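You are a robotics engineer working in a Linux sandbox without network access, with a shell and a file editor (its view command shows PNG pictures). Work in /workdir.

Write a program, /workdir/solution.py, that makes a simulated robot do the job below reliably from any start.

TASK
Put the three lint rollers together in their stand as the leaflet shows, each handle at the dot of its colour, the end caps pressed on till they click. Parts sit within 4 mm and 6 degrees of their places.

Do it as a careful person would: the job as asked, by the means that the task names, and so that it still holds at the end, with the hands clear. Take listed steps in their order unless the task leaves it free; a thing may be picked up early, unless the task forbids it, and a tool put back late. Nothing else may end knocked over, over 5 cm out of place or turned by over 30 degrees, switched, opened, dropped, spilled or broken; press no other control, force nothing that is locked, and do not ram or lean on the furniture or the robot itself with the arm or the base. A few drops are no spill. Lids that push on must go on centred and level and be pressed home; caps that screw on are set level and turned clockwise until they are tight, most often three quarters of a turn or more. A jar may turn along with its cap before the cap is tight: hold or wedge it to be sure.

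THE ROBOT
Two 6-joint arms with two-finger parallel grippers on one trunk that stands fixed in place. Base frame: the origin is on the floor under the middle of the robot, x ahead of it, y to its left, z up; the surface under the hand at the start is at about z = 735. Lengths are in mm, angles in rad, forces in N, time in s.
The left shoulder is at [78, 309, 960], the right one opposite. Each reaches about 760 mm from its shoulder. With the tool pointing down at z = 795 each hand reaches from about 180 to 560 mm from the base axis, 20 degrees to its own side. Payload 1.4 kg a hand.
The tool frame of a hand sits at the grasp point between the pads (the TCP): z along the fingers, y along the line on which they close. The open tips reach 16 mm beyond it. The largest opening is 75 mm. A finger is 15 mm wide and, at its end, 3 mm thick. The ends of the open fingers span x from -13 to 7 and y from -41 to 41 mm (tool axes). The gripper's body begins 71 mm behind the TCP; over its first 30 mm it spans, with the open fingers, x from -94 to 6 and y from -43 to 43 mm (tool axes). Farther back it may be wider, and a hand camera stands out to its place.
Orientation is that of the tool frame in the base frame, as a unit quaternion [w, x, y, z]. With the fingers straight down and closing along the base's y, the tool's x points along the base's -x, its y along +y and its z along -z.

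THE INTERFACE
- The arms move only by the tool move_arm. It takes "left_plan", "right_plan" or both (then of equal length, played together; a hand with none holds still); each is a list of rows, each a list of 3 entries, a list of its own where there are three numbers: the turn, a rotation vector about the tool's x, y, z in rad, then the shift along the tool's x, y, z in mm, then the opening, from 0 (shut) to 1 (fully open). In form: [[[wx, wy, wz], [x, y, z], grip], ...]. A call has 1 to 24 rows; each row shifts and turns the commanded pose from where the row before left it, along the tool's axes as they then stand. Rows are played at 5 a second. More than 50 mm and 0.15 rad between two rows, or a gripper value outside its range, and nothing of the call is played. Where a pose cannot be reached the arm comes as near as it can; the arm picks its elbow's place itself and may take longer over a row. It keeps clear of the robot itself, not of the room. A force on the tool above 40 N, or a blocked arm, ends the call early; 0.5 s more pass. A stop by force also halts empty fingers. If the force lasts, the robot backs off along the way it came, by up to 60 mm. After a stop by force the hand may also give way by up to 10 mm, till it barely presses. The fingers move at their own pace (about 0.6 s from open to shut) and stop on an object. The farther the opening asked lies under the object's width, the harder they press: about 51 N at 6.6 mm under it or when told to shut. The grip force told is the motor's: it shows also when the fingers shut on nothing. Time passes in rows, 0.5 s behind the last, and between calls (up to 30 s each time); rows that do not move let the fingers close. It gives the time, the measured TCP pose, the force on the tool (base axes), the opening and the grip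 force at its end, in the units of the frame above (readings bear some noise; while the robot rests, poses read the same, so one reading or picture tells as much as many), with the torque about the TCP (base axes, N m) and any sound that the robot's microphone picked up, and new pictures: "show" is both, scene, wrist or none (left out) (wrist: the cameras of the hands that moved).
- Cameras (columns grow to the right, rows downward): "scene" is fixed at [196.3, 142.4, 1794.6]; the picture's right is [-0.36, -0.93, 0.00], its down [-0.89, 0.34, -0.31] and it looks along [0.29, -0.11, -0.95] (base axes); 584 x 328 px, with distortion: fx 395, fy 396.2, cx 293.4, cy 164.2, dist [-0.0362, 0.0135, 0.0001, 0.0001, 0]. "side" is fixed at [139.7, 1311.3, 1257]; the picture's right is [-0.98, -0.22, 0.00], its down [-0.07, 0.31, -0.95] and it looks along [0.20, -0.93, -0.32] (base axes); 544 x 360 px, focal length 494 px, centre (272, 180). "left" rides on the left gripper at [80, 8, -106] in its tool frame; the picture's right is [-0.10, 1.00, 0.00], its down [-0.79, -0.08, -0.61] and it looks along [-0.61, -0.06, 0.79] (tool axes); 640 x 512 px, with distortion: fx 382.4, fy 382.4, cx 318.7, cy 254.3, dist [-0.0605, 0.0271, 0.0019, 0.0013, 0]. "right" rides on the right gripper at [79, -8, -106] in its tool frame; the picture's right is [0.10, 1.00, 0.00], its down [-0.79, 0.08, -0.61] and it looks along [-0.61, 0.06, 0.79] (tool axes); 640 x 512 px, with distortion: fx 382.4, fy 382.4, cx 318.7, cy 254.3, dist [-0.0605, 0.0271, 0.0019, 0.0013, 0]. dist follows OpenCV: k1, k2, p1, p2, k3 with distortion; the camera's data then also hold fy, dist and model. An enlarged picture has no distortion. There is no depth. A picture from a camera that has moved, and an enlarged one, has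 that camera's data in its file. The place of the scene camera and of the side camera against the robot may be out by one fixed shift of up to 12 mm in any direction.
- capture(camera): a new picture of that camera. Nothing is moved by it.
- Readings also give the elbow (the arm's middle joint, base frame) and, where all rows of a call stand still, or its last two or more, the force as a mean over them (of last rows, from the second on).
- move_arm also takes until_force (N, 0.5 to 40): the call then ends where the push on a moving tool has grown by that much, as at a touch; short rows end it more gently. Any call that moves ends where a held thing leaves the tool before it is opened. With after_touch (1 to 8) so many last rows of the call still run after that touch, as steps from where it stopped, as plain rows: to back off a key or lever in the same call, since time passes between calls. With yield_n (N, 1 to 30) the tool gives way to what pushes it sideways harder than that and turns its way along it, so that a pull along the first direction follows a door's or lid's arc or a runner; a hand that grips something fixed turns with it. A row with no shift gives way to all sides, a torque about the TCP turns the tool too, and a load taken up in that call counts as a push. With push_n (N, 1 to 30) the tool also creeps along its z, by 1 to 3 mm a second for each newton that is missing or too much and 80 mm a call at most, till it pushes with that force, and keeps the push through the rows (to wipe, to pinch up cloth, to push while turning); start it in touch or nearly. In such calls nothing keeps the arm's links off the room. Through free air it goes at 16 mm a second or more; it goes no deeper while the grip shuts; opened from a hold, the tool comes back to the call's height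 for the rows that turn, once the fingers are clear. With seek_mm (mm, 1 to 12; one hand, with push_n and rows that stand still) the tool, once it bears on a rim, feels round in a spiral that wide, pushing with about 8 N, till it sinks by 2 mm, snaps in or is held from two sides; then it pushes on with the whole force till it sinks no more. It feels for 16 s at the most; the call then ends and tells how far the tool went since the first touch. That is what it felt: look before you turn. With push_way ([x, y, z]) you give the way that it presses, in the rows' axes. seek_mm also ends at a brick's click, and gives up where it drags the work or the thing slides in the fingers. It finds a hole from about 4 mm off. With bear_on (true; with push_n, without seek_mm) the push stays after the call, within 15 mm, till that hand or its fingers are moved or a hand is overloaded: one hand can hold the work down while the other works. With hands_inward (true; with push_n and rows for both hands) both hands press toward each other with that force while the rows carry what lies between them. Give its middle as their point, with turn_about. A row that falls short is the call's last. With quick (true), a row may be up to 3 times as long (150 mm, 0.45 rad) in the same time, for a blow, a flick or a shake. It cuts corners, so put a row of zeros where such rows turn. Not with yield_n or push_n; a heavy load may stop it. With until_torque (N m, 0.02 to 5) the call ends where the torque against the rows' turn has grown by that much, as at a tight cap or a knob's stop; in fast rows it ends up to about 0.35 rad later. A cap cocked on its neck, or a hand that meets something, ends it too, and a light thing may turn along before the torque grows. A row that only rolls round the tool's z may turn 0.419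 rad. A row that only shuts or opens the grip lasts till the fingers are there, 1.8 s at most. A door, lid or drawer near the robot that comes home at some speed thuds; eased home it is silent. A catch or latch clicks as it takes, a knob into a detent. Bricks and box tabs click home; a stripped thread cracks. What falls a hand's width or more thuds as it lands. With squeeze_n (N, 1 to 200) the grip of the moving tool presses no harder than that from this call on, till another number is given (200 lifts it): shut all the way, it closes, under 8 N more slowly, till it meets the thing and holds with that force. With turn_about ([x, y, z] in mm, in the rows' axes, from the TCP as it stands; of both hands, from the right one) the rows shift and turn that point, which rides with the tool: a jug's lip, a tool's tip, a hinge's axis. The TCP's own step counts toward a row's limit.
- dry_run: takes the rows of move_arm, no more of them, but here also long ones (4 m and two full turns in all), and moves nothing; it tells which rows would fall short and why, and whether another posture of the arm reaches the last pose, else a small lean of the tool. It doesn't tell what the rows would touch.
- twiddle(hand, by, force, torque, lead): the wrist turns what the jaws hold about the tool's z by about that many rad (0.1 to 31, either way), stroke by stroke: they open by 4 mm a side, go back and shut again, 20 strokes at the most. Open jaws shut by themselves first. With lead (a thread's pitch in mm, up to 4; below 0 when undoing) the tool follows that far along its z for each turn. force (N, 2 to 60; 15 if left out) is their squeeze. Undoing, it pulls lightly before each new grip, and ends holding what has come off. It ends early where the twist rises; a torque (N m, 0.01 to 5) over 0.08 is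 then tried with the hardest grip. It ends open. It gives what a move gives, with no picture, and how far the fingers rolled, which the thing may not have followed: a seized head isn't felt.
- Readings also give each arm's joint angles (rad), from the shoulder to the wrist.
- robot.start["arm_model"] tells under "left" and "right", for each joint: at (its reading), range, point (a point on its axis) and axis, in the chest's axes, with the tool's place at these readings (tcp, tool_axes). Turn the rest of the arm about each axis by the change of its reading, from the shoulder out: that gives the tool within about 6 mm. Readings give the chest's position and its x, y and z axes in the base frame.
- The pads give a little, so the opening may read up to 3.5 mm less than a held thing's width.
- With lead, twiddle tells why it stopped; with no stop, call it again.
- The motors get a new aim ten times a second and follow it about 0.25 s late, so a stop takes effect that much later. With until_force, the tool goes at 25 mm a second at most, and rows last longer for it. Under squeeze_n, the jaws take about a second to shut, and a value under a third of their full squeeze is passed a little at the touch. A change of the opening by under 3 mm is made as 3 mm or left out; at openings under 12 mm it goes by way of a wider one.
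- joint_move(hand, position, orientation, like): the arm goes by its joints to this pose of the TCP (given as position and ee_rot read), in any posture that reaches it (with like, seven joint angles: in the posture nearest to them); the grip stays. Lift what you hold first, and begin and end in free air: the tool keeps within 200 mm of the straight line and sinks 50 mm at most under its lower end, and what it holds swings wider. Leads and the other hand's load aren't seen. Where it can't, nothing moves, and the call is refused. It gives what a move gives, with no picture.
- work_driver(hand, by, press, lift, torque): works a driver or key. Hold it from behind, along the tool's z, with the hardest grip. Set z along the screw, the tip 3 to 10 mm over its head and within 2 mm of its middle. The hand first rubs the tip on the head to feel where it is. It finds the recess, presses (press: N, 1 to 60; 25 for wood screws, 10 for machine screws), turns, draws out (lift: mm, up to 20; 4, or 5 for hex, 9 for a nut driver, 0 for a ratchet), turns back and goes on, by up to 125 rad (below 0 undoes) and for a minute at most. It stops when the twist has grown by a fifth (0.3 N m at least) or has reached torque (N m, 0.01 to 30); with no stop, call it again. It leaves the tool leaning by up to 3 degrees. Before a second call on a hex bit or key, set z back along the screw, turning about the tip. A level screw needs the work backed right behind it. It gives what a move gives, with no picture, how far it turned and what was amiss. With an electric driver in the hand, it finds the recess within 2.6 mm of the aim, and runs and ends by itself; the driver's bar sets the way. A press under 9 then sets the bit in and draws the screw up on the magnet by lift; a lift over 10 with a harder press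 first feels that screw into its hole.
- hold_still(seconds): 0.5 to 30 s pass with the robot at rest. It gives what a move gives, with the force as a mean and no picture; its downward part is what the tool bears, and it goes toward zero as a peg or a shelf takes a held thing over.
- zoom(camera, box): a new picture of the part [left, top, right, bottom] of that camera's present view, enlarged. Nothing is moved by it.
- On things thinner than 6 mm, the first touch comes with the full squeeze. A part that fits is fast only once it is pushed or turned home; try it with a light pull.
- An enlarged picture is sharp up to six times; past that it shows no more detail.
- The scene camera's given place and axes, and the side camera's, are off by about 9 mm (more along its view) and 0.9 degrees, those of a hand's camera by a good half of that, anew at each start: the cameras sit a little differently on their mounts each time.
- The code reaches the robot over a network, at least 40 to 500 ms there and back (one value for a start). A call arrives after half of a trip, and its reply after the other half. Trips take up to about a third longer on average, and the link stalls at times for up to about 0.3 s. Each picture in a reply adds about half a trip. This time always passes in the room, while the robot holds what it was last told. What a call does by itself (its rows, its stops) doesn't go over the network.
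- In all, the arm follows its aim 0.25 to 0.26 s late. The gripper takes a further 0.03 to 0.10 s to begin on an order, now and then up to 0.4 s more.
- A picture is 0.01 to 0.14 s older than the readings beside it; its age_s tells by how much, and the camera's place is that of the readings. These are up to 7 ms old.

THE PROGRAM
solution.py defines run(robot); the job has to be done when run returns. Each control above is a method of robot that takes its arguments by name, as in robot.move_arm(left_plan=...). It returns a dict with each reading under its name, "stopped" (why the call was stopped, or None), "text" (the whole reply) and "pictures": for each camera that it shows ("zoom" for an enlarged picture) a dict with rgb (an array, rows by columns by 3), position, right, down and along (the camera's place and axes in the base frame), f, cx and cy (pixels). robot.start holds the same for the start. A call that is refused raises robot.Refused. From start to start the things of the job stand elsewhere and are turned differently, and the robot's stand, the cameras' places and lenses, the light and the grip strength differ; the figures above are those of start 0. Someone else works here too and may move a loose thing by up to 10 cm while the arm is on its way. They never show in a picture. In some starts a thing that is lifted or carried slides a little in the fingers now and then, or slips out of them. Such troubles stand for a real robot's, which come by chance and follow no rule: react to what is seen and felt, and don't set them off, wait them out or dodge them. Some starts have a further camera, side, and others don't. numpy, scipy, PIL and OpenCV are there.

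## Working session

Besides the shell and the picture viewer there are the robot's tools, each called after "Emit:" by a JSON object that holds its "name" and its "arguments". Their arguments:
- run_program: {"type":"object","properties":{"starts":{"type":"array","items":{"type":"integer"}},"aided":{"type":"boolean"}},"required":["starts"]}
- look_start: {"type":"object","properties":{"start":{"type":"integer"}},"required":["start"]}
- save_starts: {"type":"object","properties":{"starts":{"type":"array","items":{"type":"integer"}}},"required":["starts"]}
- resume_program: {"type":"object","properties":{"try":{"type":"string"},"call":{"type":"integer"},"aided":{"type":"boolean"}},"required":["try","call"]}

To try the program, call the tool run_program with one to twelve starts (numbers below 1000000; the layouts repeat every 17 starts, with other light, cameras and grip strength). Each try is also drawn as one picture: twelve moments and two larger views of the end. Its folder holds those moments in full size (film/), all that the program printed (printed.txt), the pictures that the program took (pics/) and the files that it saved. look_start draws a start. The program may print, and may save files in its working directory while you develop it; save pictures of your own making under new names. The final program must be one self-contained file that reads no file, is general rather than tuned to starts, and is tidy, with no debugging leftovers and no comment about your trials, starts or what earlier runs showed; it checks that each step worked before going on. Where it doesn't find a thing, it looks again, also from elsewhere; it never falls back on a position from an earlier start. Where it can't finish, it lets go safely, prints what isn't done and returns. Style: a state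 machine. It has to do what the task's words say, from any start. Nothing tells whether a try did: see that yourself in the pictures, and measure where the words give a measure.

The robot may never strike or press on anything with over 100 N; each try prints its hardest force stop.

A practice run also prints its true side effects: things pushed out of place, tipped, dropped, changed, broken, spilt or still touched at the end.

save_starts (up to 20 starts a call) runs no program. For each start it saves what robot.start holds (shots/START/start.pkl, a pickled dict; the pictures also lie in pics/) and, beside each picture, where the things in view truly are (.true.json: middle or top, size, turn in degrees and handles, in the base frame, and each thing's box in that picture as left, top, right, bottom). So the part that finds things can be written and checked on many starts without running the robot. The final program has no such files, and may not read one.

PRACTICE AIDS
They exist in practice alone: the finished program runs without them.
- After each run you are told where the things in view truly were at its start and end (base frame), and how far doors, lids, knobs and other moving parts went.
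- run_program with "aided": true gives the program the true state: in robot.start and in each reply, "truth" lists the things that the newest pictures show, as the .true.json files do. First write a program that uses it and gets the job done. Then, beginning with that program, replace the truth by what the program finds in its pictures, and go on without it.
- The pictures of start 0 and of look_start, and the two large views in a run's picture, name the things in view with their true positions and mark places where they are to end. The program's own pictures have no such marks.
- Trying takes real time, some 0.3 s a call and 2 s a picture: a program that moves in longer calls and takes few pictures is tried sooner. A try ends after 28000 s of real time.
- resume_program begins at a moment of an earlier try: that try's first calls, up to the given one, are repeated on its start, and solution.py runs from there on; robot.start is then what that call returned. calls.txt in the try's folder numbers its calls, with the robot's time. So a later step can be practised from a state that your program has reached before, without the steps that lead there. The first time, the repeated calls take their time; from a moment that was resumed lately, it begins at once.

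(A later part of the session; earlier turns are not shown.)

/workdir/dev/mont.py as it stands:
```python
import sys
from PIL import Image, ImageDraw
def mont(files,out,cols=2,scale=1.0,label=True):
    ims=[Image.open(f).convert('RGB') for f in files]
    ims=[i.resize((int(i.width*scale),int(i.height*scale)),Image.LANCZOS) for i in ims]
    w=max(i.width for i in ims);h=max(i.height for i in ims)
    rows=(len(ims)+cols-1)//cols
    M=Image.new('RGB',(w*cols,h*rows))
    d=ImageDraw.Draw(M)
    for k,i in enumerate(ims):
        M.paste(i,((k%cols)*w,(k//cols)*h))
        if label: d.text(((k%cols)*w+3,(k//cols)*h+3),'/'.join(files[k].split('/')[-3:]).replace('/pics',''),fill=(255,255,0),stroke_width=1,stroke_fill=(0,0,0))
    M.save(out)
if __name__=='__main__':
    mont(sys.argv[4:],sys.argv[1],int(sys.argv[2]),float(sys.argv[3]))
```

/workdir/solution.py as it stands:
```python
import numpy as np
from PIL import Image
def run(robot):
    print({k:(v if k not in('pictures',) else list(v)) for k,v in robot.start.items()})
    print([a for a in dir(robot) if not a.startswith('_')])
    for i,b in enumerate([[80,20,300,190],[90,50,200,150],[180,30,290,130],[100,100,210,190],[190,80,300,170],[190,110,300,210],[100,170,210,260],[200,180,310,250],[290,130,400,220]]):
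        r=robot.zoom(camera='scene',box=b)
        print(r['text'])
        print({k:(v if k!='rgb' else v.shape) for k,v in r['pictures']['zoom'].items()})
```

View /workdir/tmp/m.png

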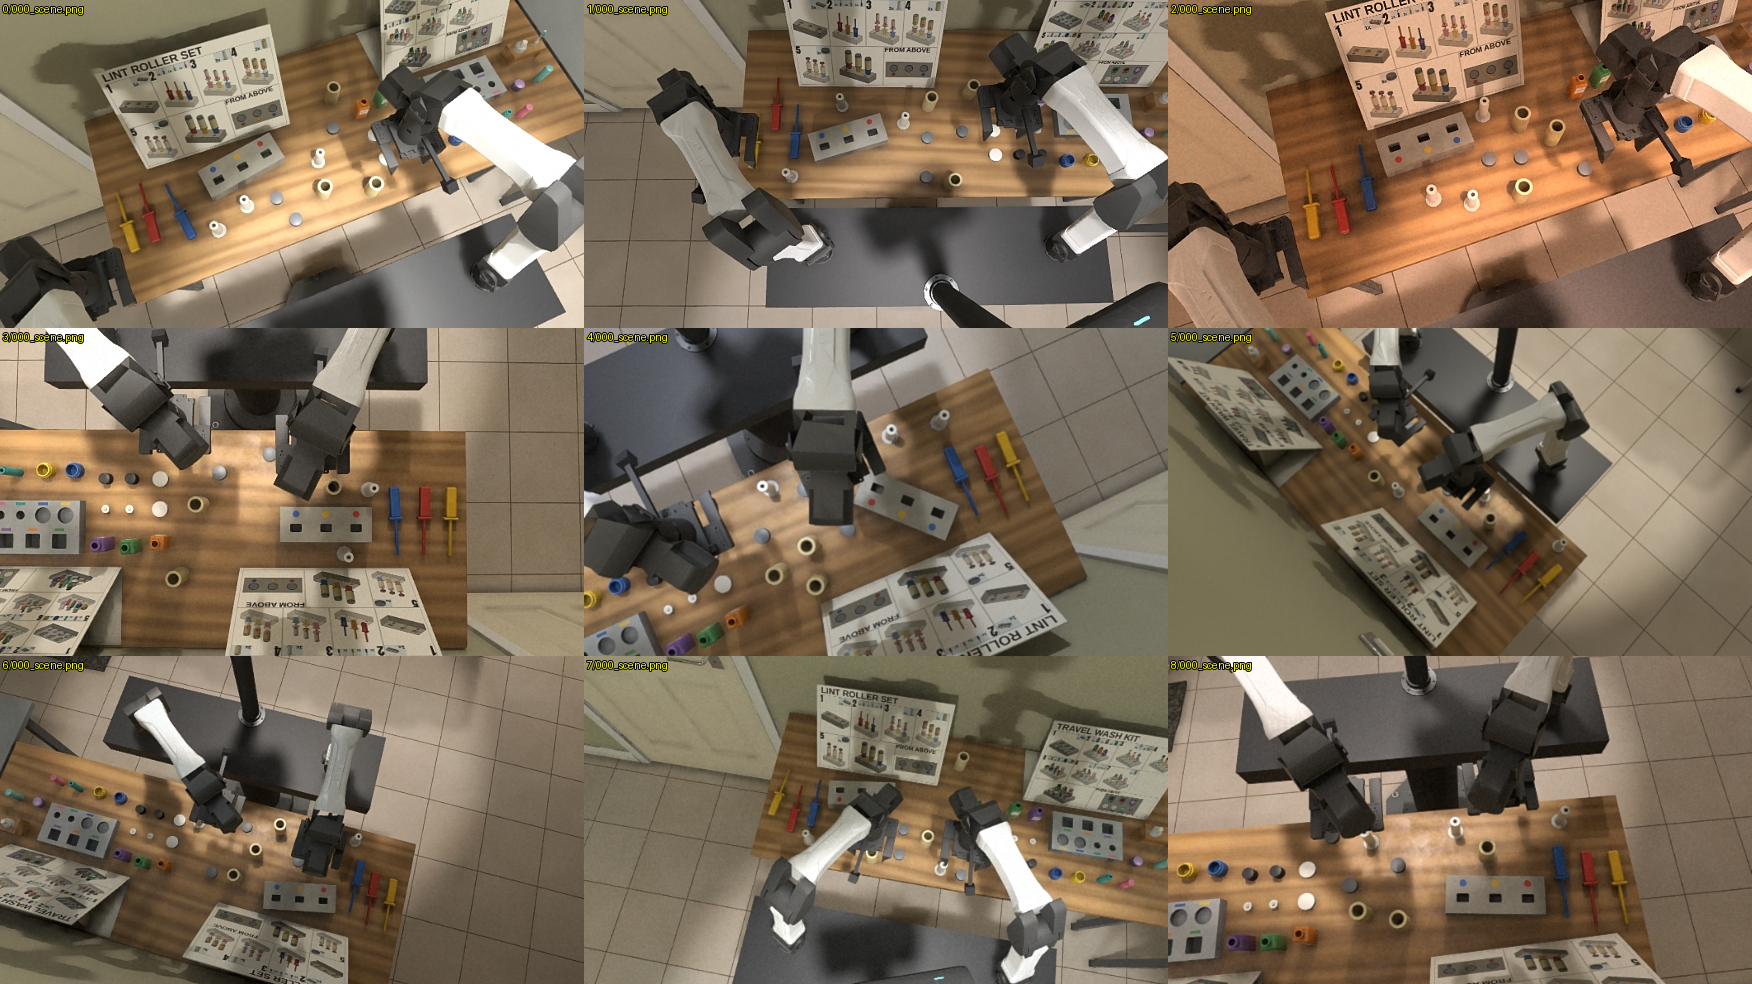

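View /workdir/tmp/m2.png

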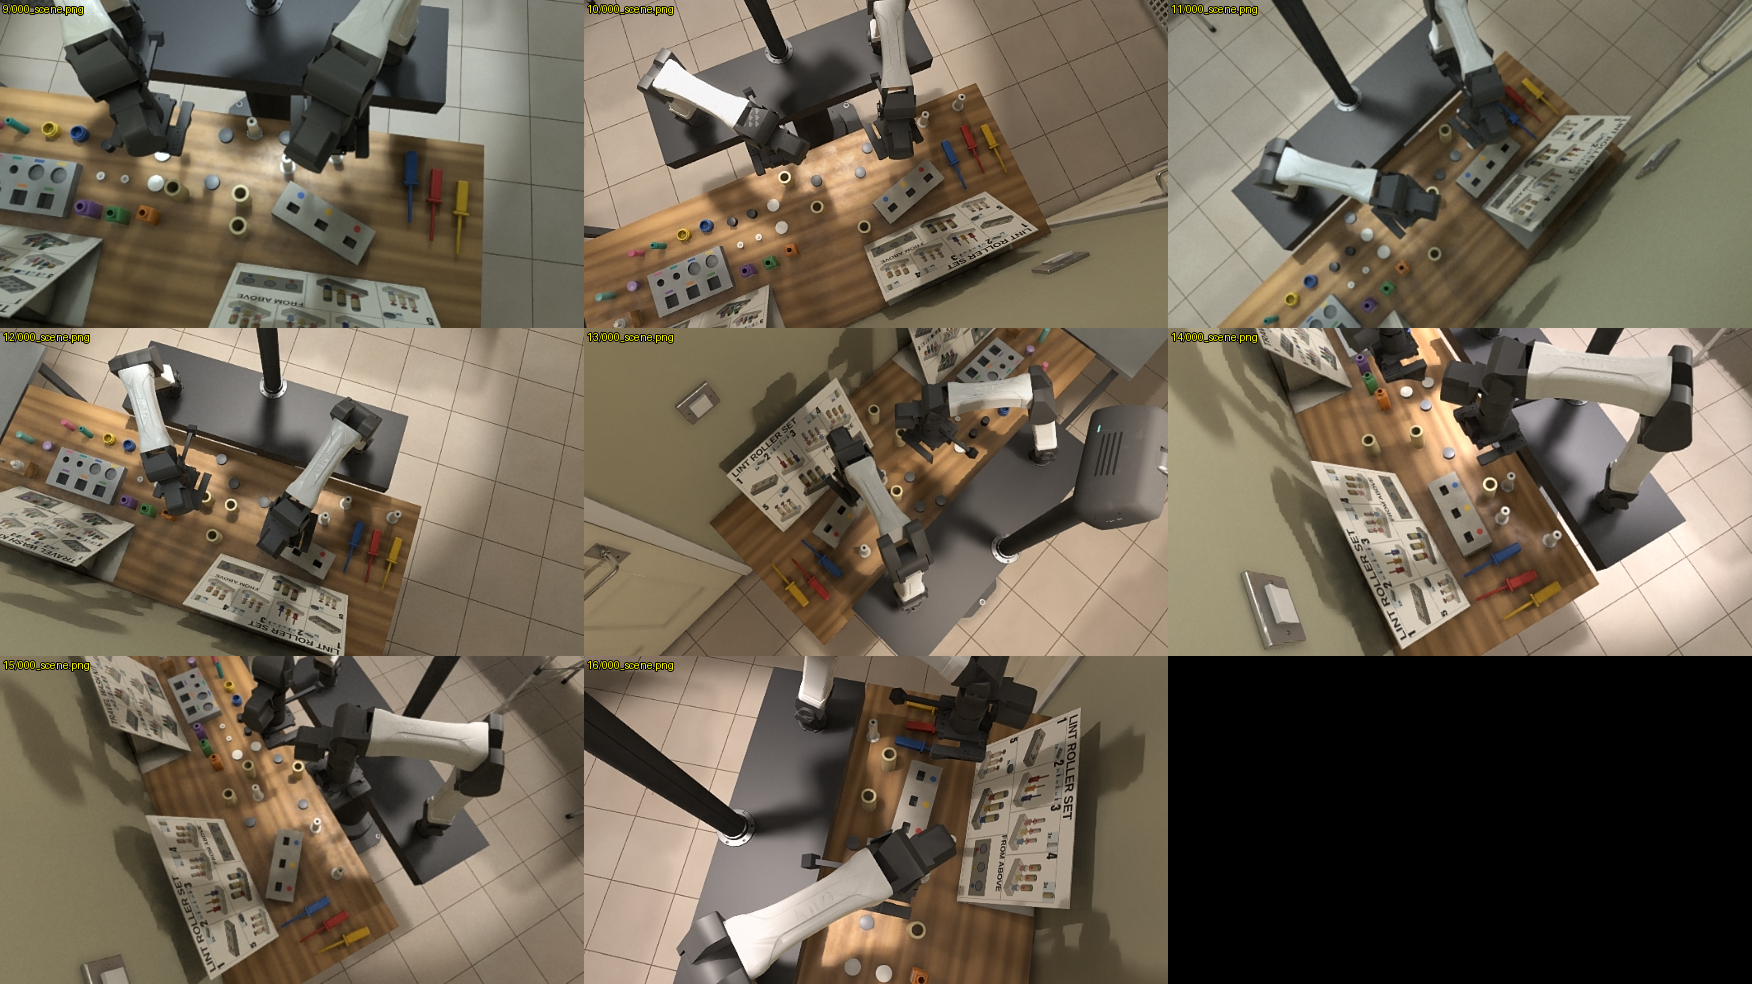

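```bash
cd /workdir; pip list 2>/dev/null; which gcc g++ cc; cat > dev/k0.py <<'EOF'
import pickle,numpy as np
from scipy.spatial.transform import Rotation as Rot
np.set_printoptions(precision=2,suppress=True,linewidth=200)
S=[pickle.load(open(f'shots/{s}/start.pkl','rb')) for s in range(17)]
def fk(m,q):
    R=np.eye(3);t=np.zeros(3);P=[];A=[]
    for a,p,q0,qq in zip(m['axis'],m['point'],m['at'],q):
        a=np.array(a);p=np.array(p)
        P.append(R@p+t);A.append(R@a)
        if np.linalg.norm(a)<.5: continue
        r=Rot.from_rotvec(a/np.linalg.norm(a)*(qq-q0)).as_matrix()
        t=t+R@(p-r@p);R=R@r
    return R@np.array(m['tcp'])+t,R@np.array(m['tool_axes']).T,np.array(P),np.array(A)
for h in ('left','right'):
    m=S[0]['arm_model'][h]
    p,R,P,A=fk(m,[0,0,0,np.pi/2,np.pi/2,np.pi/2,0]);print(p,R,P,A,sep='\n')
    for s in S:
        q=s[h+'_joint angles'];p,R,_,_=fk(m,q)
        w=s[h+'_ee_rot'];Rr=Rot.from_quat(w[1:]+w[:1]).as_matrix()
        p2,R2,_,_=fk(m,s['arm_model'][h]['at'])
        print(p+s['chest position']-s[h+'_position'],np.degrees(Rot.from_matrix(R@Rr.T).as_rotvec()),p2-s['arm_model'][h]['tcp'],p2+[0,0,960]-s[h+'_position'], (np.array(q)-s['arm_model'][h]['at'])*1000)
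for s in S:
    for c in ('scene','left','right','side'):
        p=s['pictures'][c]; 
        if c in('left','right'):
            w=s[c+'_ee_rot'];Rr=Rot.from_quat(w[1:]+w[:1]).as_matrix()
            print(c,Rr.T@(p['position']-s[c+'_position']),Rr.T@p['along'],Rr.T@p['right'],p['f'],p['cx'],p['cy'],p.get('dist'),p['rgb'].shape)
        else: print(c,p['position'],p['along'],p['f'],p['cx'],p['cy'],p.get('dist'),p['rgb'].shape)
EOF
python3 dev/k0.py
```

```text
[281.02 299.96  83.66]
[[-1. -0. -0.]
 [-0.  1.  0.]
 [ 0.  0. -1.]]
[[ 60.   300.   -40.9 ]
 [ 80.   300.     0.  ]
 [ 80.   300.     0.  ]
 [ 79.93 299.98 264.  ]
 [324.97 299.95 324.  ]
 [364.45 300.01 249.99]
 [325.04 300.03 214.7 ]]
[[ 0.  0. -1.]
 [-0.  1.  0.]
 [ 0.  0.  0.]
 [-0.  1.  0.]
 [-0.  1.  0.]
 [ 1.  0. -0.]
 [ 0. -0.  1.]]
[-0.15  0.27  0.28] [ 0.09  0.03 -0.05] [0. 0. 0.] [ 0.1 -0.1  0.1] [-1.2   0.53  0.    0.14  0.53  0.86 -1.01]
[-0.14 -0.1   0.14] [-0.02 -0.05 -0.05] [ 0.03 -0.04 -0.05] [ 0.13 -0.14 -0.05] [ 0.63 -0.73  0.    0.79 -0.49  0.05 -0.12]
[-0.18 -0.35  0.19] [-0.02  0.03  0.01] [ 0.03 -0.03 -0.07] [ 0.03 -0.13 -0.07] [ 0.24 -0.77  0.   -0.26  0.96 -0.48  0.14]
[-0.13 -0.2   0.  ] [ 0.07  0.04 -0.11] [ 0.06 -0.07 -0.08] [-0.14 -0.17 -0.08] [ 0.87  0.41  0.    0.02  0.28  0.94 -0.43]
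[-0.16 -0.32  0.14] [-0.12 -0.02  0.06] [ 0.03 -0.03 -0.06] [-0.07 -0.23 -0.06] [ 0.13 -0.3   0.   -0.47 -0.07 -0.79 -0.08]
[-0.39 -0.05 -0.14] [0.03 0.08 0.07] [ 0.05 -0.1  -0.04] [-0.05 -0.2  -0.04] [-0.58  0.04  0.    0.49  0.4  -0.3   0.08]
[-0.25 -0.66  0.02] [-0.08 -0.1  -0.11] [ 0.   -0.09 -0.07] [ 0.   -0.19  0.03] [ 0.84 -0.42  0.    0.46 -0.21 -1.   -0.16]
[ 0.17  0.19 -0.02] [0.11 0.12 0.06] [ 0.01 -0.07 -0.04] [0.11 0.03 0.06] [-0.42 -0.09  0.    0.48  0.23  0.42 -0.1 ]
[0.12 0.08 0.06] [ 0.03 -0.03 -0.04] [-0.04 -0.11 -0.02] [-0.04 -0.11 -0.02] [-1.29  0.4   0.   -0.84  0.2   0.2  -0.96]
[-0.04 -0.12  0.24] [0.01 0.06 0.  ] [ 0.07 -0.08 -0.07] [0.07 0.02 0.03] [ 0.61  0.39  0.   -0.34  0.26 -0.79 -0.86]
[-0.17  0.04  0.24] [-0.    0.    0.06] [ 0.01 -0.09  0.03] [-0.09 -0.09  0.13] [-0.86 -0.03  0.   -0.26  0.8  -0.99 -0.19]
[-0.07  0.01 -0.03] [-0.02  0.09  0.12] [ 0.   -0.07 -0.1 ] [-0.1  -0.17 -0.1 ] [-0.47 -0.12  0.    0.42  0.7  -0.1   0.68]
[-0.01  0.45  0.24] [0.01 0.1  0.12] [-0.   -0.02 -0.05] [ 0.1  -0.02 -0.05] [-1.13 -0.64  0.    0.98  0.48  0.36  0.27]
[-0.29 -0.21  0.05] [0.03 0.07 0.  ] [ 0.02 -0.08  0.  ] [-0.08 -0.18  0.1 ] [ 0.48  1.19  0.   -0.74  0.76  0.68 -0.05]
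[-0.07  0.01  0.02] [-0.11  0.06  0.12] [ 0.07 -0.09 -0.03] [-0.13 -0.19 -0.13] [-0.85 -1.18  0.    0.5   0.5  -0.97  0.8 ]
[ 0.23 -0.11 -0.06] [0.06 0.09 0.  ] [ 0.1  -0.03 -0.01] [ 0.2  -0.23 -0.01] [-0.54  0.12  0.    0.17  0.03 -0.45 -1.32]
[ 0.19 -0.26 -0.07] [-0.02 -0.01  0.01] [ 0.05 -0.03 -0.01] [ 0.15 -0.13 -0.01] [ 0.39  0.08  0.   -0.28 -0.03 -0.57  0.04]
[ 280.98 -299.98   83.71]
[[-1. -0. -0.]
 [ 0.  1.  0.]
 [ 0.  0. -1.]]
[[  60.   -300.    -40.9 ]
 [  80.   -300.      0.  ]
 [  80.   -300.      0.  ]
 [  79.99 -299.92  263.98]
 [ 325.04 -299.93  323.96]
 [ 364.49 -299.98  249.99]
 [ 325.01 -300.01  214.65]]
[[ 0.  0.  1.]
 [-0.  1.  0.]
 [ 0.  0.  0.]
 [-0.  1.  0.]
 [-0.  1.  0.]
 [-1. -0.  0.]
 [-0.  0. -1.]]
[-0.18  0.21  0.37] [0.01 0.   0.06] [0. 0. 0.] [-0.1  0.1  0. ] [ 0.21  0.13  0.   -0.31  0.9  -0.67 -0.27]
[ 0.14 -0.1   0.23] [-0.05 -0.05 -0.05] [-0.04  0.06 -0.02] [-0.04 -0.04  0.08] [-1.18  0.04  0.   -0.07 -0.99  0.6  -0.26]
[ 0.14 -0.06  0.01] [ 0.02 -0.08 -0.17] [0.05 0.03 0.01] [0.05 0.03 0.21] [-0.81  0.48  0.    0.22 -0.77 -0.36  0.98]
[0.06 0.16 0.26] [ 0.05 -0.07  0.  ] [0.02 0.03 0.01] [ 0.02 -0.07  0.11] [ 0.91  0.17  0.   -0.11 -0.4   0.45  0.41]
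[-0.12  0.26  0.14] [ 0.06 -0.02  0.  ] [ 0.01 -0.   -0.02] [-0.09  0.2  -0.12] [ 0.08 -0.82  0.   -0.18  0.    0.63  0.25]
[-0.24 -0.16 -0.11] [-0.04  0.01 -0.06] [-0.06  0.02 -0.02] [-0.06  0.12 -0.02] [-0.45  0.61  0.   -0.31  1.11  0.4  -0.22]
[-0.1   0.21  0.02] [-0.06  0.03 -0.06] [-0.    0.03  0.05] [-0.    0.03  0.25] [ 0.37  0.76  0.   -0.39 -0.87  0.3   0.  ]
[-0.36 -0.19 -0.37] [-0.06  0.08 -0.05] [ 0.04  0.01 -0.04] [-0.16  0.01 -0.04] [0.68 0.13 0.   1.23 0.22 1.12 1.17]
[-0.27 -0.01  0.07] [ 0.05  0.07 -0.11] [-0.05  0.01 -0.04] [-0.25  0.01 -0.04] [-0.32  0.03  0.   -0.52 -0.32 -0.59 -0.56]
[0.2  0.2  0.51] [ 0.03 -0.12  0.06] [ 0.   -0.   -0.06] [-0.1  -0.    0.04] [-0.15 -0.26  0.   -0.97 -0.3   0.02 -0.28]
[0.23 0.13 0.27] [ 0.11  0.   -0.06] [ 0.07  0.04 -0.  ] [-0.03  0.04 -0.  ] [-0.58 -0.2   0.   -0.96 -0.15 -0.46 -0.09]
[-0.01  0.17  0.48] [ 0.09 -0.01  0.01] [-0.01 -0.01 -0.02] [-0.31 -0.11  0.08] [ 0.4  -0.5   0.   -0.72 -0.46 -0.45 -0.56]
[ 0.26 -0.1   0.2 ] [ 0.07 -0.02 -0.12] [-0.   -0.04 -0.03] [ 0.1   0.06 -0.13] [-0.64  0.03  0.   -0.1   0.3  -0.27 -0.11]
[-0.22 -0.45 -0.07] [-0.02  0.02 -0.05] [-0.    0.02 -0.01] [-0.1  -0.28 -0.11] [-0.46  0.05  0.    0.2   0.05 -0.01 -0.57]
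[ 0.2  -0.21  0.04] [-0.03  0.01 -0.11] [-0.04 -0.05  0.06] [-0.04 -0.05  0.16] [-0.33  0.32  0.   -0.29  0.41  0.6   0.8 ]
[0.25 0.06 0.15] [0.02 0.09 0.  ] [-0.    0.04 -0.05] [-0.   -0.06 -0.05] [-0.29 -0.02  0.   -0.87 -0.25 -0.43 -0.26]
[-0.14 -0.09  0.19] [0.01 0.02 0.06] [-0.01  0.02  0.03] [ 0.09 -0.08  0.03] [ 0.44 -0.66  0.   -0.16  0.96  0.14 -0.98]
scene [ 196.3  142.4 1794.6] [ 0.29 -0.11 -0.95] 395.0 293.4 164.2 [-0.04  0.01  0.    0.    0.  ] (328, 584, 3)
left [  79.76    8.19 -105.61] [-0.61 -0.06  0.79] [-0.1  1.  -0. ] 382.4 318.7 254.3 [-0.06  0.03  0.    0.    0.  ] (512, 640, 3)
right [  79.95   -7.33 -105.62] [-0.61  0.06  0.79] [0.1 1.  0. ] 382.4 318.7 254.3 [-0.06  0.03  0.    0.    0.  ] (512, 640, 3)
side [ 139.7 1311.3 1257. ] [ 0.2  -0.93 -0.32] 494.5 272.0 180.0 None (360, 544, 3)
scene [ 111.7  165.7 1783.7] [ 0.19  0.   -0.98] 352.6 293.4 164.2 [-0.04  0.01  0.    0.    0.  ] (328, 584, 3)
left [  80.23    7.88 -105.33] [-0.61 -0.06  0.79] [-0.1  1.  -0. ] 382.4 318.7 254.3 [-0.06  0.03  0.    0.    0.  ] (512, 640, 3)
right [  79.67   -7.63 -105.92] [-0.61  0.06  0.79] [ 0.1  1.  -0. ] 382.4 318.7 254.3 [-0.06  0.03  0.    0.    0.  ] (512, 640, 3)
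side [-105.3  949.  1136.3] [ 0.45 -0.84 -0.32] 494.5 272.0 180.0 None (360, 544, 3)
scene [ 155.2  167.3 1718.1] [ 0.31 -0.11 -0.94] 421.8 293.4 164.2 [-0.04  0.01  0.    0.    0.  ] (328, 584, 3)
left [  79.36    7.67 -105.84] [-0.61 -0.06  0.79] [-0.1  1.  -0. ] 382.4 318.7 254.3 [-0.06  0.03  0.    0.    0.  ] (512, 640, 3)
right [  79.6    -7.39 -106.21] [-0.61  0.06  0.79] [0.1 1.  0. ] 382.4 318.7 254.3 [-0.06  0.03  0.    0.    0.  ] (512, 640, 3)
side [-123.3 -867.3 1381.8] [ 0.46  0.76 -0.46] 494.5 272.0 180.0 None (360, 544, 3)
scene [ 436.2  130.2 1795. ] [-0.04  0.01 -1.  ] 421.8 293.4 164.2 [-0.04  0.01  0.    0.    0.  ] (328, 584, 3)
left [  79.88    7.61 -105.96] [-0.61 -0.06  0.79] [-0.1  1.  -0. ] 382.4 318.7 254.3 [-0.06  0.03  0.    0.    0.  ] (512, 640, 3)
right [  79.74   -8.21 -105.91] [-0.61  0.06  0.79] [ 0.1  1.  -0. ] 382.4 318.7 254.3 [-0.06  0.03  0.    0.    0.  ] (512, 640, 3)
side [-132.9  826.1 1208.5] [ 0.6  -0.7  -0.39] 494.5 272.0 180.0 None (360, 544, 3)
scene [ 455.   156.7 1720. ] [-0.05  0.02 -1.  ] 421.8 293.4 164.2 [-0.04  0.01  0.    0.    0.  ] (328, 584, 3)
left [  79.59    7.38 -105.61] [-0.61 -0.06  0.79] [-0.1  1.  -0. ] 382.4 318.7 254.3 [-0.06  0.03  0.    0.    0.  ] (512, 640, 3)
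right [  79.58   -8.14 -105.52] [-0.61  0.06  0.79] [ 0.1  1.  -0. ] 382.4 318.7 254.3 [-0.06  0.03  0.    0.    0.  ] (512, 640, 3)
side [  29.6  903.2 1092. ] [ 0.49 -0.82 -0.28] 469.9 272.0 180.0 None (360, 544, 3)
scene [ 532.8  398.  2044.9] [-0.19 -0.18 -0.97] 421.8 293.4 164.2 [-0.04  0.01  0.    0.    0.  ] (328, 584, 3)
left [  79.36    7.59 -105.81] [-0.61 -0.06  0.79] [-0.1  1.  -0. ] 382.4 318.7 254.3 [-0.06  0.03  0.    0.    0.  ] (512, 640, 3)
right [  79.38   -7.91 -105.88] [-0.61  0.06  0.79] [ 0.1  1.  -0. ] 382.4 318.7 254.3 [-0.06  0.03  0.    0.    0.  ] (512, 640, 3)
side [ -23.6  915.9 1182.4] [ 0.37 -0.83 -0.42] 424.3 272.0 180.0 None (360, 544, 3)
scene [ 548.9  300.  2085.3] [-0.21 -0.06 -0.97] 421.8 293.4 164.2 [-0.04  0.01  0.    0.    0.  ] (328, 584, 3)
left [  79.44    8.09 -105.66] [-0.61 -0.06  0.79] [-0.1  1.  -0. ] 382.4 318.7 254.3 [-0.06  0.03  0.    0.    0.  ] (512, 640, 3)
right [  78.97   -7.13 -106.12] [-0.61  0.06  0.79] [0.1 1.  0. ] 382.4 318.7 254.3 [-0.06  0.03  0.    0.    0.  ] (512, 640, 3)
side [-129.7  930.  1193. ] [ 0.51 -0.77 -0.38] 492.0 272.0 180.0 None (360, 544, 3)
scene [  38.2   59.1 2086.8] [ 0.31  0.06 -0.95] 421.8 293.4 164.2 [-0.04  0.01  0.    0.    0.  ] (328, 584, 3)
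left [  79.2     7.28 -106.03] [-0.61 -0.06  0.79] [-0.1  1.  -0. ] 382.4 318.7 254.3 [-0.06  0.03  0.    0.    0.  ] (512, 640, 3)
right [  79.36   -8.26 -105.72] [-0.61  0.06  0.79] [ 0.1  1.  -0. ] 382.4 318.7 254.3 [-0.06  0.03  0.    0.    0.  ] (512, 640, 3)
side [  -2.4  897.3 1127.1] [ 0.54 -0.79 -0.29] 494.5 272.0 180.0 None (360, 544, 3)
scene [ 648.    61.9 1714.7] [-0.34  0.03 -0.94] 421.8 293.4 164.2 [-0.04  0.01  0.    0.    0.  ] (328, 584, 3)
left [  79.93    7.84 -105.39] [-0.61 -0.06  0.79] [-0.1  1.  -0. ] 382.4 318.7 254.3 [-0.06  0.03  0.    0.    0.  ] (512, 640, 3)
right [  79.93   -7.29 -105.88] [-0.61  0.06  0.79] [ 0.1  1.  -0. ] 382.4 318.7 254.3 [-0.06  0.03  0.    0.    0.  ] (512, 640, 3)
side [  35.5 1135.  1394.4] [ 0.32 -0.83 -0.45] 494.5 272.0 180.0 None (360, 544, 3)
scene [ 574.   169.3 1711.8] [-0.27 -0.04 -0.96] 421.8 293.4 164.2 [-0.04  0.01  0.    0.    0.  ] (328, 584, 3)
left [  79.64    7.62 -105.82] [-0.61 -0.06  0.79] [-0.1  1.  -0. ] 382.4 318.7 254.3 [-0.06  0.03  0.    0.    0.  ] (512, 640, 3)
right [  80.01   -8.33 -105.85] [-0.61  0.06  0.79] [ 0.1  1.  -0. ] 382.4 318.7 254.3 [-0.06  0.03  0.    0.    0.  ] (512, 640, 3)
side [ -24.9  879.9 1130. ] [ 0.51 -0.79 -0.34] 441.5 272.0 180.0 None (360, 544, 3)
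scene [ 643.5   20.4 2073.3] [-0.21  0.08 -0.97] 421.8 293.4 164.2 [-0.04  0.01  0.    0.    0.  ] (328, 584, 3)
left [  79.48    7.42 -105.82] [-0.61 -0.06  0.79] [-0.1  1.  -0. ] 382.4 318.7 254.3 [-0.06  0.03  0.    0.    0.  ] (512, 640, 3)
right [  79.25   -8.34 -105.75] [-0.61  0.06  0.79] [ 0.1  1.  -0. ] 382.4 318.7 254.3 [-0.06  0.03  0.    0.    0.  ] (512, 640, 3)
side [ -24.6  957.8 1054.6] [ 0.46 -0.86 -0.21] 494.5 272.0 180.0 None (360, 544, 3)
scene [ 546.9 -137.9 2065. ] [-0.18  0.19 -0.97] 421.8 293.4 164.2 [-0.04  0.01  0.    0.    0.  ] (328, 584, 3)
left [  79.81    7.6  -105.74] [-0.61 -0.06  0.79] [-0.1  1.   0. ] 382.4 318.7 254.3 [-0.06  0.03  0.    0.    0.  ] (512, 640, 3)
right [  80.18   -8.05 -106.03] [-0.61  0.06  0.79] [ 0.1  1.  -0. ] 382.4 318.7 254.3 [-0.06  0.03  0.    0.    0.  ] (512, 640, 3)
side [-147.5  846.7 1135.7] [ 0.5  -0.8  -0.32] 483.6 272.0 180.0 None (360, 544, 3)
scene [ 500.8  260.3 2062.8] [-0.2  -0.06 -0.98] 421.8 293.4 164.2 [-0.04  0.01  0.    0.    0.  ] (328, 584, 3)
left [  79.49    8.1  -105.89] [-0.61 -0.06  0.79] [-0.09  1.    0.  ] 382.4 318.7 254.3 [-0.06  0.03  0.    0.    0.  ] (512, 640, 3)
right [  79.54   -7.56 -105.89] [-0.61  0.06  0.79] [ 0.1  1.  -0. ] 382.4 318.7 254.3 [-0.06  0.03  0.    0.    0.  ] (512, 640, 3)
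side [-137.8  856.6 1141.9] [ 0.53 -0.77 -0.35] 460.4 272.0 180.0 None (360, 544, 3)
scene [ 102.9  401.3 2093.1] [ 0.2  -0.2  -0.96] 421.8 293.4 164.2 [-0.04  0.01  0.    0.    0.  ] (328, 584, 3)
left [  79.63    7.89 -106.08] [-0.61 -0.06  0.79] [-0.1  1.   0. ] 382.4 318.7 254.3 [-0.06  0.03  0.    0.    0.  ] (512, 640, 3)
right [  79.53   -7.79 -105.84] [-0.61  0.06  0.79] [ 0.1  1.  -0. ] 382.4 318.7 254.3 [-0.06  0.03  0.    0.    0.  ] (512, 640, 3)
side [-140.2  907.4 1123.7] [ 0.52 -0.8  -0.31] 491.8 272.0 180.0 None (360, 544, 3)
scene [ 514.4  345.1 1675.2] [-0.16 -0.3  -0.94] 341.0 293.4 164.2 [-0.04  0.01  0.    0.    0.  ] (328, 584, 3)
left [  79.64    7.93 -105.52] [-0.61 -0.06  0.79] [-0.1  1.   0. ] 382.4 318.7 254.3 [-0.06  0.03  0.    0.    0.  ] (512, 640, 3)
right [  79.38   -7.42 -105.83] [-0.61  0.06  0.79] [0.1 1.  0. ] 382.4 318.7 254.3 [-0.06  0.03  0.    0.    0.  ] (512, 640, 3)
side [  10.9  811.2 1210.3] [ 0.33 -0.83 -0.45] 421.2 272.0 180.0 None (360, 544, 3)
scene [ 521.7  331.9 1698.2] [-0.14 -0.26 -0.96] 294.9 293.4 164.2 [-0.04  0.01  0.    0.    0.  ] (328, 584, 3)
left [  79.59    7.54 -106.07] [-0.61 -0.06  0.79] [-0.1  1.  -0. ] 382.4 318.7 254.3 [-0.06  0.03  0.    0.    0.  ] (512, 640, 3)
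right [  79.39   -7.85 -106.  ] [-0.61  0.06  0.79] [0.1 1.  0. ] 382.4 318.7 254.3 [-0.06  0.03  0.    0.    0.  ] (512, 640, 3)
side [  61.8 -613.8 1061.4] [ 0.35  0.89 -0.29] 494.5 272.0 180.0 None (360, 544, 3)
scene [ 304.6 -153.8 1677.3] [-0.06  0.28 -0.96] 375.2 293.4 164.2 [-0.04  0.01  0.    0.    0.  ] (328, 584, 3)
left [  79.68    7.49 -105.43] [-0.61 -0.06  0.79] [-0.1  1.  -0. ] 382.4 318.7 254.3 [-0.06  0.03  0.    0.    0.  ] (512, 640, 3)
right [  79.39   -8.21 -106.12] [-0.61  0.06  0.79] [ 0.1  1.  -0. ] 382.4 318.7 254.3 [-0.06  0.03  0.    0.    0.  ] (512, 640, 3)
side [ 117.2  930.8 1179.9] [ 0.16 -0.9  -0.41] 437.3 272.0 180.0 None (360, 544, 3)which: no gcc in (/usr/local/sbin:/usr/local/bin:/usr/sbin:/usr/bin:/sbin:/bin)
which: no g++ in (/usr/local/sbin:/usr/local/bin:/usr/sbin:/usr/bin:/sbin:/bin)
which: no cc in (/usr/local/sbin:/usr/local/bin:/usr/sbin:/usr/bin:/sbin:/bin)
```

```bash
cd /workdir; cat > dev/base0.py <<'EOF'
import pickle, time
import numpy as np
import cv2
from scipy.spatial.transform import Rotation as Rot
np.set_printoptions(precision=2,suppress=True,linewidth=200)
def rv(v): return Rot.from_rotvec(v).as_matrix()
def lg(R): return Rot.from_matrix(R).as_rotvec()
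def qm(w): return Rot.from_quat([w[1],w[2],w[3],w[0]]).as_matrix()
DOWN=np.diag([-1.,1,-1])
def tool(yaw=0,pitch=0,roll=0):
    "deg; pitch>0: fingers point away from the robot"
    return rv([0,0,np.radians(yaw)])@rv([0,-np.radians(pitch),0])@rv([np.radians(roll),0,0])@DOWN
class X:
    def __init__(s,robot):
        s.r=robot;s.last=robot.start;s.log=[]
        s.cmd={h:s.pose(h) for h in('left','right')};s.g={'left':1.,'right':1.}
    def pose(s,h): return np.array(s.last[h+'_position']),qm(s.last[h+'_ee_rot'])
    def rows(s,h,p,R,step=40,ang=.12):
        p0,R0=s.cmd[h];w=lg(R0.T@R);n=int(max(1,np.ceil(np.linalg.norm(p-p0)/step),np.ceil(np.linalg.norm(w)/ang)))
        out=[];Rc=R0
        for i in range(n):
            out.append([list(w/n),list(Rc.T@(p-p0)/n),s.g[h]]);Rc=Rc@rv(w/n)
        return out
    def go(s,h,p,R=None,g=None,step=40,ang=.12,still=0,tag='',**k):
        p=np.array(p,float);R=s.cmd[h][1] if R is None else R
        if g is not None:s.g[h]=g
        rows=s.rows(h,p,R,step,ang)+[[[0,0,0],[0,0,0],s.g[h]]]*still
        while rows:
            s.last=s.r.move_arm(**{h+'_plan':rows[:24]},**k);rows=rows[24:]
            if s.last['stopped']: print('STOP',s.last['stopped']);break
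        s.cmd[h]=(p,R);pm,Rm=s.pose(h)
        print(tag,h,'t',s.last['time'],'cmd',p,'err',pm-p,np.degrees(lg(Rm@R.T)),'F',s.last[h+'_wrist_force'],'open',s.last[h+'_opening'],'q',s.last[h+'_joint angles'])
        return s.last
    def snap(s,cam,box=None,tag=''):
        r=s.r.capture(camera=cam) if box is None else s.r.zoom(camera=cam,box=[float(b) for b in box])
        pic=list(r['pictures'].values())[0]
        s.log.append(dict(tag=tag,cam=cam,pic=pic,state={k:v for k,v in s.last.items() if k!='pictures'},truth=r.get('truth'),keys=list(r)))
        return pic
    def zoom_at(s,cam,P,z=5,tag=''):
        c=s.r.start['pictures'][cam];d=np.array(P)-c['position'];H,W=c['rgb'].shape[:2]
        u=c['cx']+c['f']*(d@c['right'])/(d@c['along']);v=c['cy']+c['f']*(d@c['down'])/(d@c['along'])
        u=np.clip(u,W/z/2,W-W/z/2);v=np.clip(v,H/z/2,H-H/z/2)
        return s.snap(cam,[u-W/z/2,v-H/z/2,u+W/z/2,v+H/z/2],tag)
    def save(s): pickle.dump(s.log,open('log.pkl','wb'))
EOF
cat dev/base0.py - > solution.py <<'EOF'
def run(robot):
    x=X(robot)
    t0=time.time()
    r=x.go('left',[400,300,950],tool(0,0));print(r['text'])
    x.snap('left');print(x.log[-1]['keys'])
    x.zoom_at('side',[400,300,1000],2.5);x.zoom_at('scene',[400,300,1000],3)
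    x.go('left',[400,300,950],still=3)
    x.go('left',[400,300,950],g=0,still=5);x.snap('left')
    x.go('left',[400,300,950],g=.4,still=5);x.snap('left')
    x.go('left',[403,247,850],g=1,still=2);x.snap('left');x.snap('left',[160,100,480,356])
    x.go('left',[490,329,850]);x.snap('left');x.snap('left',[160,100,480,356])
    x.go('left',[520,135,870],tool(10));x.snap('left');x.snap('left',[160,100,480,356])
    x.go('left',[520,135,900],tool(10,45));x.snap('left');x.zoom_at('side',[450,135,900],3)
    x.go('left',[500,250,920],tool(0,80));x.snap('left');x.zoom_at('side',[400,250,900],3)
    x.go('left',[400,300,950],tool(0,0))
    x.go('left',[400,300,950],tool(90,0));x.zoom_at('side',[400,300,1050],3)
    x.go('left',[400,300,950],tool(0,0))
    x.go('right',[397,-49,850],tool(0));x.snap('right');x.snap('right',[160,100,480,356])
    x.zoom_at('side',[430,150,770],6)
    x.zoom_at('side',[500,400,750],4)
    x.save();print(time.time()-t0)
EOF
```

```text
(no output)
```

Emit:
{"name": "run_program", "arguments": {"starts": [0], "aided": true}}

```text
start 0: the program ran to its end; ended at 29 s after 33 calls; force stops 0; side effects: none; picture: runs/003_start0/film.png
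truly, at the start (base frame, mm): roller stand middle [540.0, 132.0, 758.0], turned 100.0 degrees; red roller handle middle [515.0, 408.0, 744.0], turned -90.0 degrees; roller spool middle [437.0, 156.0, 774.0], turned 160.0 degrees; sticky refill middle [397.0, -49.0, 772.0], turned -113.0 degrees; yellow roller handle middle [511.0, 469.0, 744.0], turned -86.0 degrees; roller spool middle [403.0, 247.0, 774.0], turned 26.0 degrees; sticky refill middle [356.0, -175.0, 772.0], turned -139.0 degrees; blue roller handle middle [489.0, 329.0, 744.0], turned -80.0 degrees; roller spool middle [485.0, -71.0, 774.0], turned 125.0 degrees; sticky refill middle [651.0, -181.0, 772.0], turned 52.0 degrees; roller end cap middle [428.0, 74.0, 741.0], turned -88.0 degrees; roller end cap middle [356.0, 47.0, 741.0], turned 1.0 degrees; roller end cap middle [562.0, -148.0, 741.0], turned 170.0 degrees; pot lid middle [425.0, -250.0, 740.0], turned -90.0 degrees; bottle cap middle [425.0, -320.0, 747.0], turned -90.0 degrees; pot lid middle [500.0, -250.0, 740.0], turned -90.0 degrees
truly, at the end (base frame, mm): roller stand middle [540.0, 132.0, 758.0], turned 100.0 degrees; red roller handle middle [515.0, 408.0, 744.0], turned -90.0 degrees; roller spool middle [437.0, 156.0, 774.0], turned 160.0 degrees; sticky refill middle [397.0, -49.0, 772.0], turned -113.0 degrees; yellow roller handle middle [511.0, 469.0, 744.0], turned -86.0 degrees; roller spool middle [403.0, 247.0, 774.0], turned 26.0 degrees; sticky refill middle [356.0, -175.0, 772.0], turned -139.0 degrees; blue roller handle middle [489.0, 329.0, 744.0], turned -80.0 degrees; roller spool middle [485.0, -71.0, 774.0], turned 125.0 degrees; sticky refill middle [651.0, -181.0, 772.0], turned 52.0 degrees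; roller end cap middle [428.0, 74.0, 741.0], turned -88.0 degrees; roller end cap middle [356.0, 47.0, 741.0], turned 1.0 degrees; roller end cap middle [562.0, -148.0, 741.0], turned 170.0 degrees; pot lid middle [425.0, -250.0, 740.0], turned -90.0 degrees; pot lid middle [500.0, -250.0, 740.0], turned -90.0 degrees; conditioner bottle middle [580.0, -240.0, 774.0], turned -96.0 degrees

left_joint angles: [-0.002, 0.417, 0.0, 1.443, 1.288, 1.573, -0.01]
left_elbow: [187.1, 300.0, 1201.0]
right_position: [339.0, -204.3, 969.2]
right_ee_rot: [0.005, 0.0, 1.0, 0.007]
right_wrist_force: [-1.2, -0.1, 0.3]
right_wrist_torque: [0.02, -0.01, -0.01]
right_opening: 75.0
right_grip_force: 0.0
right_joint angles: [0.283, 0.234, 0.0, 1.604, 1.288, 1.56, 0.283]
right_elbow: [138.0, -277.1, 1216.9]
left joints allow a turn about the tool's z of: [2.094, -2.094]
chest position: [0.1, 0.0, 960.3]
chest axes: [[1.0, 0.0, 0.0], [0.0, 1.0, 0.0], [0.0, 0.0, 1.0]]
['stopped', 'text', 'taken', 'truth', 'pictures']
 left t 3.3 cmd [400. 300. 950.] err [-6.9  1.3 -0.8] [ 0.11  0.34 -0.46] F [-3.3, 0.9, -0.6] open 75.0 q [-0.002, 0.417, 0.0, 1.443, 1.288, 1.573, -0.01]
 left t 5.5 cmd [400. 300. 950.] err [-5.   1.2 -1.4] [0.   0.34 0.  ] F [-1.9, -0.6, 0.5] open 0.0 q [-0.003, 0.424, 0.0, 1.436, 1.288, 1.571, -0.003]
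 left t 7.6 cmd [400. 300. 950.] err [-4.9  1.2 -1.3] [ 0.    0.34 -0.11] F [-1.9, 0.3, -0.5] open 29.9 q [-0.003, 0.424, 0.0, 1.435, 1.288, 1.571, -0.003]
 left t 9.3 cmd [403. 247. 850.] err [0.4 1.  6.2] [-0.23 -0.34 -0.46] F [0.2, -0.8, 0.7] open 74.5 q [0.133, 0.532, 0.0, 1.648, 0.955, 1.569, 0.126]
 left t 10.7 cmd [490. 329. 850.] err [-1.2 -0.9  3.4] [ 0.11 -0.46  0.11] F [-4.9, -0.9, 0.4] open 74.5 q [-0.059, 0.871, 0.0, 1.082, 1.18, 1.573, -0.056]
 left t 12.7 cmd [520. 135. 870.] err [-15.5  22.5 -18.4] [ 0.56  2.81 -1.28] F [2.4, -1.1, 0.1] open 74.5 q [0.271, 1.251, 0.0, 0.375, 1.566, 1.567, 0.422]
 left t 14.9 cmd [520. 135. 900.] err [ -6.6  19.9 -11.7] [-0.53  0.63 -0.76] F [2.0, -0.1, -0.8] open 74.5 q [0.401, 0.412, 0.0, 1.836, 0.199, 1.946, 0.428]
 left t 16.9 cmd [500. 250. 920.] err [-0.1 19.1  5.2] [-0.29 -0.92 -0.54] F [1.1, -1.2, 0.5] open 74.5 q [0.101, 0.206, 0.0, 2.601, -1.075, 1.658, 0.021]
 left t 20.1 cmd [400. 300. 950.] err [-3.2 19.5 -1.2] [-0.46 -0.8  -0.8 ] F [-0.9, 0.8, -1.4] open 74.5 q [-0.054, 0.414, 0.0, 1.445, 1.271, 1.562, -0.068]
 left t 23.5 cmd [400. 300. 950.] err [-1.5 20.1 -2.8] [-0.57  0.41 -1.94] F [1.6, 0.7, 0.1] open 74.5 q [-0.188, 0.295, 0.0, 1.616, 1.237, 1.564, 1.347]
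 left t 27.0 cmd [400. 300. 950.] err [-3.1 20.4 -1.4] [-0.11 -0.57 -0.46] F [-2.1, -0.2, -1.8] open 74.5 q [-0.054, 0.417, 0.0, 1.44, 1.274, 1.569, -0.059]
 right t 28.8 cmd [397. -49. 850.] err [ 0.1 -2.   6. ] [ 0.46 -0.23  0.34] F [-4.3, -2.3, -0.7] open 75.0 q [0.578, 0.784, 0.0, 1.23, 1.121, 1.566, 0.572]
18.020185232162476
```

```bash
cd /workdir; ls runs/003_start0 runs/003_start0/pics | grep -v json; head -c 1500 runs/003_start0/printed.txt; P=runs/003_start0/pics; python3 dev/mont.py tmp/m.png 3 1.0 $(ls $P/*.png | grep -v 000_ | head -9); python3 dev/mont.py tmp/m2.png 3 1.0 $(ls $P/*.png | grep -v 000_ | tail -n +10)
```

```text
runs/003_start0:
calls.txt
film
film.png
log.pkl
pics
printed.txt
solution.py

runs/003_start0/pics:
000_left.png
000_right.png
000_scene.png
000_side.png
002_left.png
003_zoom.png
004_zoom.png
008_left.png
010_left.png
012_left.png
013_zoom.png
016_left.png
017_zoom.png
019_left.png
020_zoom.png
022_left.png
023_zoom.png
026_left.png
027_zoom.png
031_zoom.png
035_right.png
036_zoom.png
037_zoom.png
038_zoom.png
 left t 1.6 cmd [400. 300. 950.] err [-7.   1.4 -0.8] [ 0.11  0.34 -0.46] F [-3.7, 0.0, -1.2] open 75.0 q [-0.002, 0.417, 0.0, 1.443, 1.288, 1.573, -0.01]
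time: 1.6
left_position: [393.0, 301.4, 949.2]
left_ee_rot: [-0.003, 0.004, 1.0, 0.001]
left_wrist_force: [-3.7, 0.0, -1.2]
left_wrist_torque: [-0.04, -0.01, -0.01]
left_opening: 75.0
left_grip_force: 0.0
left_joint angles: [-0.002, 0.417, 0.0, 1.443, 1.288, 1.573, -0.01]
left_elbow: [187.1, 300.0, 1201.0]
right_position: [339.0, -204.3, 969.2]
right_ee_rot: [0.005, 0.0, 1.0, 0.007]
right_wrist_force: [-1.2, -0.1, 0.3]
right_wrist_torque: [0.02, -0.01, -0.01]
right_opening: 75.0
right_grip_force: 0.0
right_joint angles: [0.283, 0.234, 0.0, 1.604, 1.288, 1.56, 0.283]
right_elbow: [138.0, -277.1, 1216.9]
left joints allow a turn about the tool's z of: [2.094, -2.094]
chest position: [0.1, 0.0, 960.3]
chest axes: [[1.0, 0.0, 0.0], [0.0, 1.0, 0.0], [0.0, 0.0, 1.0]]
['stopped', 'text', 'taken', 'truth', 'pictures']
 left t 3.3 cmd [400. 300. 950.] err [-6.9  1.3 -0.8] [ 0.11  0.34 -0.46] F [-3.3, 0.9, -0.6] open 75.0 q [-0.002, 0.417, 0.0, 1.443, 1.288, 1.573, -0.01]
 left t 5.5 cmd [400. 300. 950.] err [-5.   1.2 -1.4] [0.   0.34 0.  ] F [-1.9, -0.6, 0.5] open 0.0 q [-0.003, 0.424, 0.0, 1.436, 1.288, 1.571, -0.003]
 left t 7.6 cmd [400. 300. 950.] err [-4.9  1.2 -1.3] [ 0.    0.34 -0.11] F [-1.9, 0.3, -0.5] open 29.9 q [-0.003, 0.424, 0.0, 1.435, 1.288, 1.571, -0.003]
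 left t 9.3 cmd [403. 247. 850.] err [0.4 1.  6.2] [-0.23 -0
```

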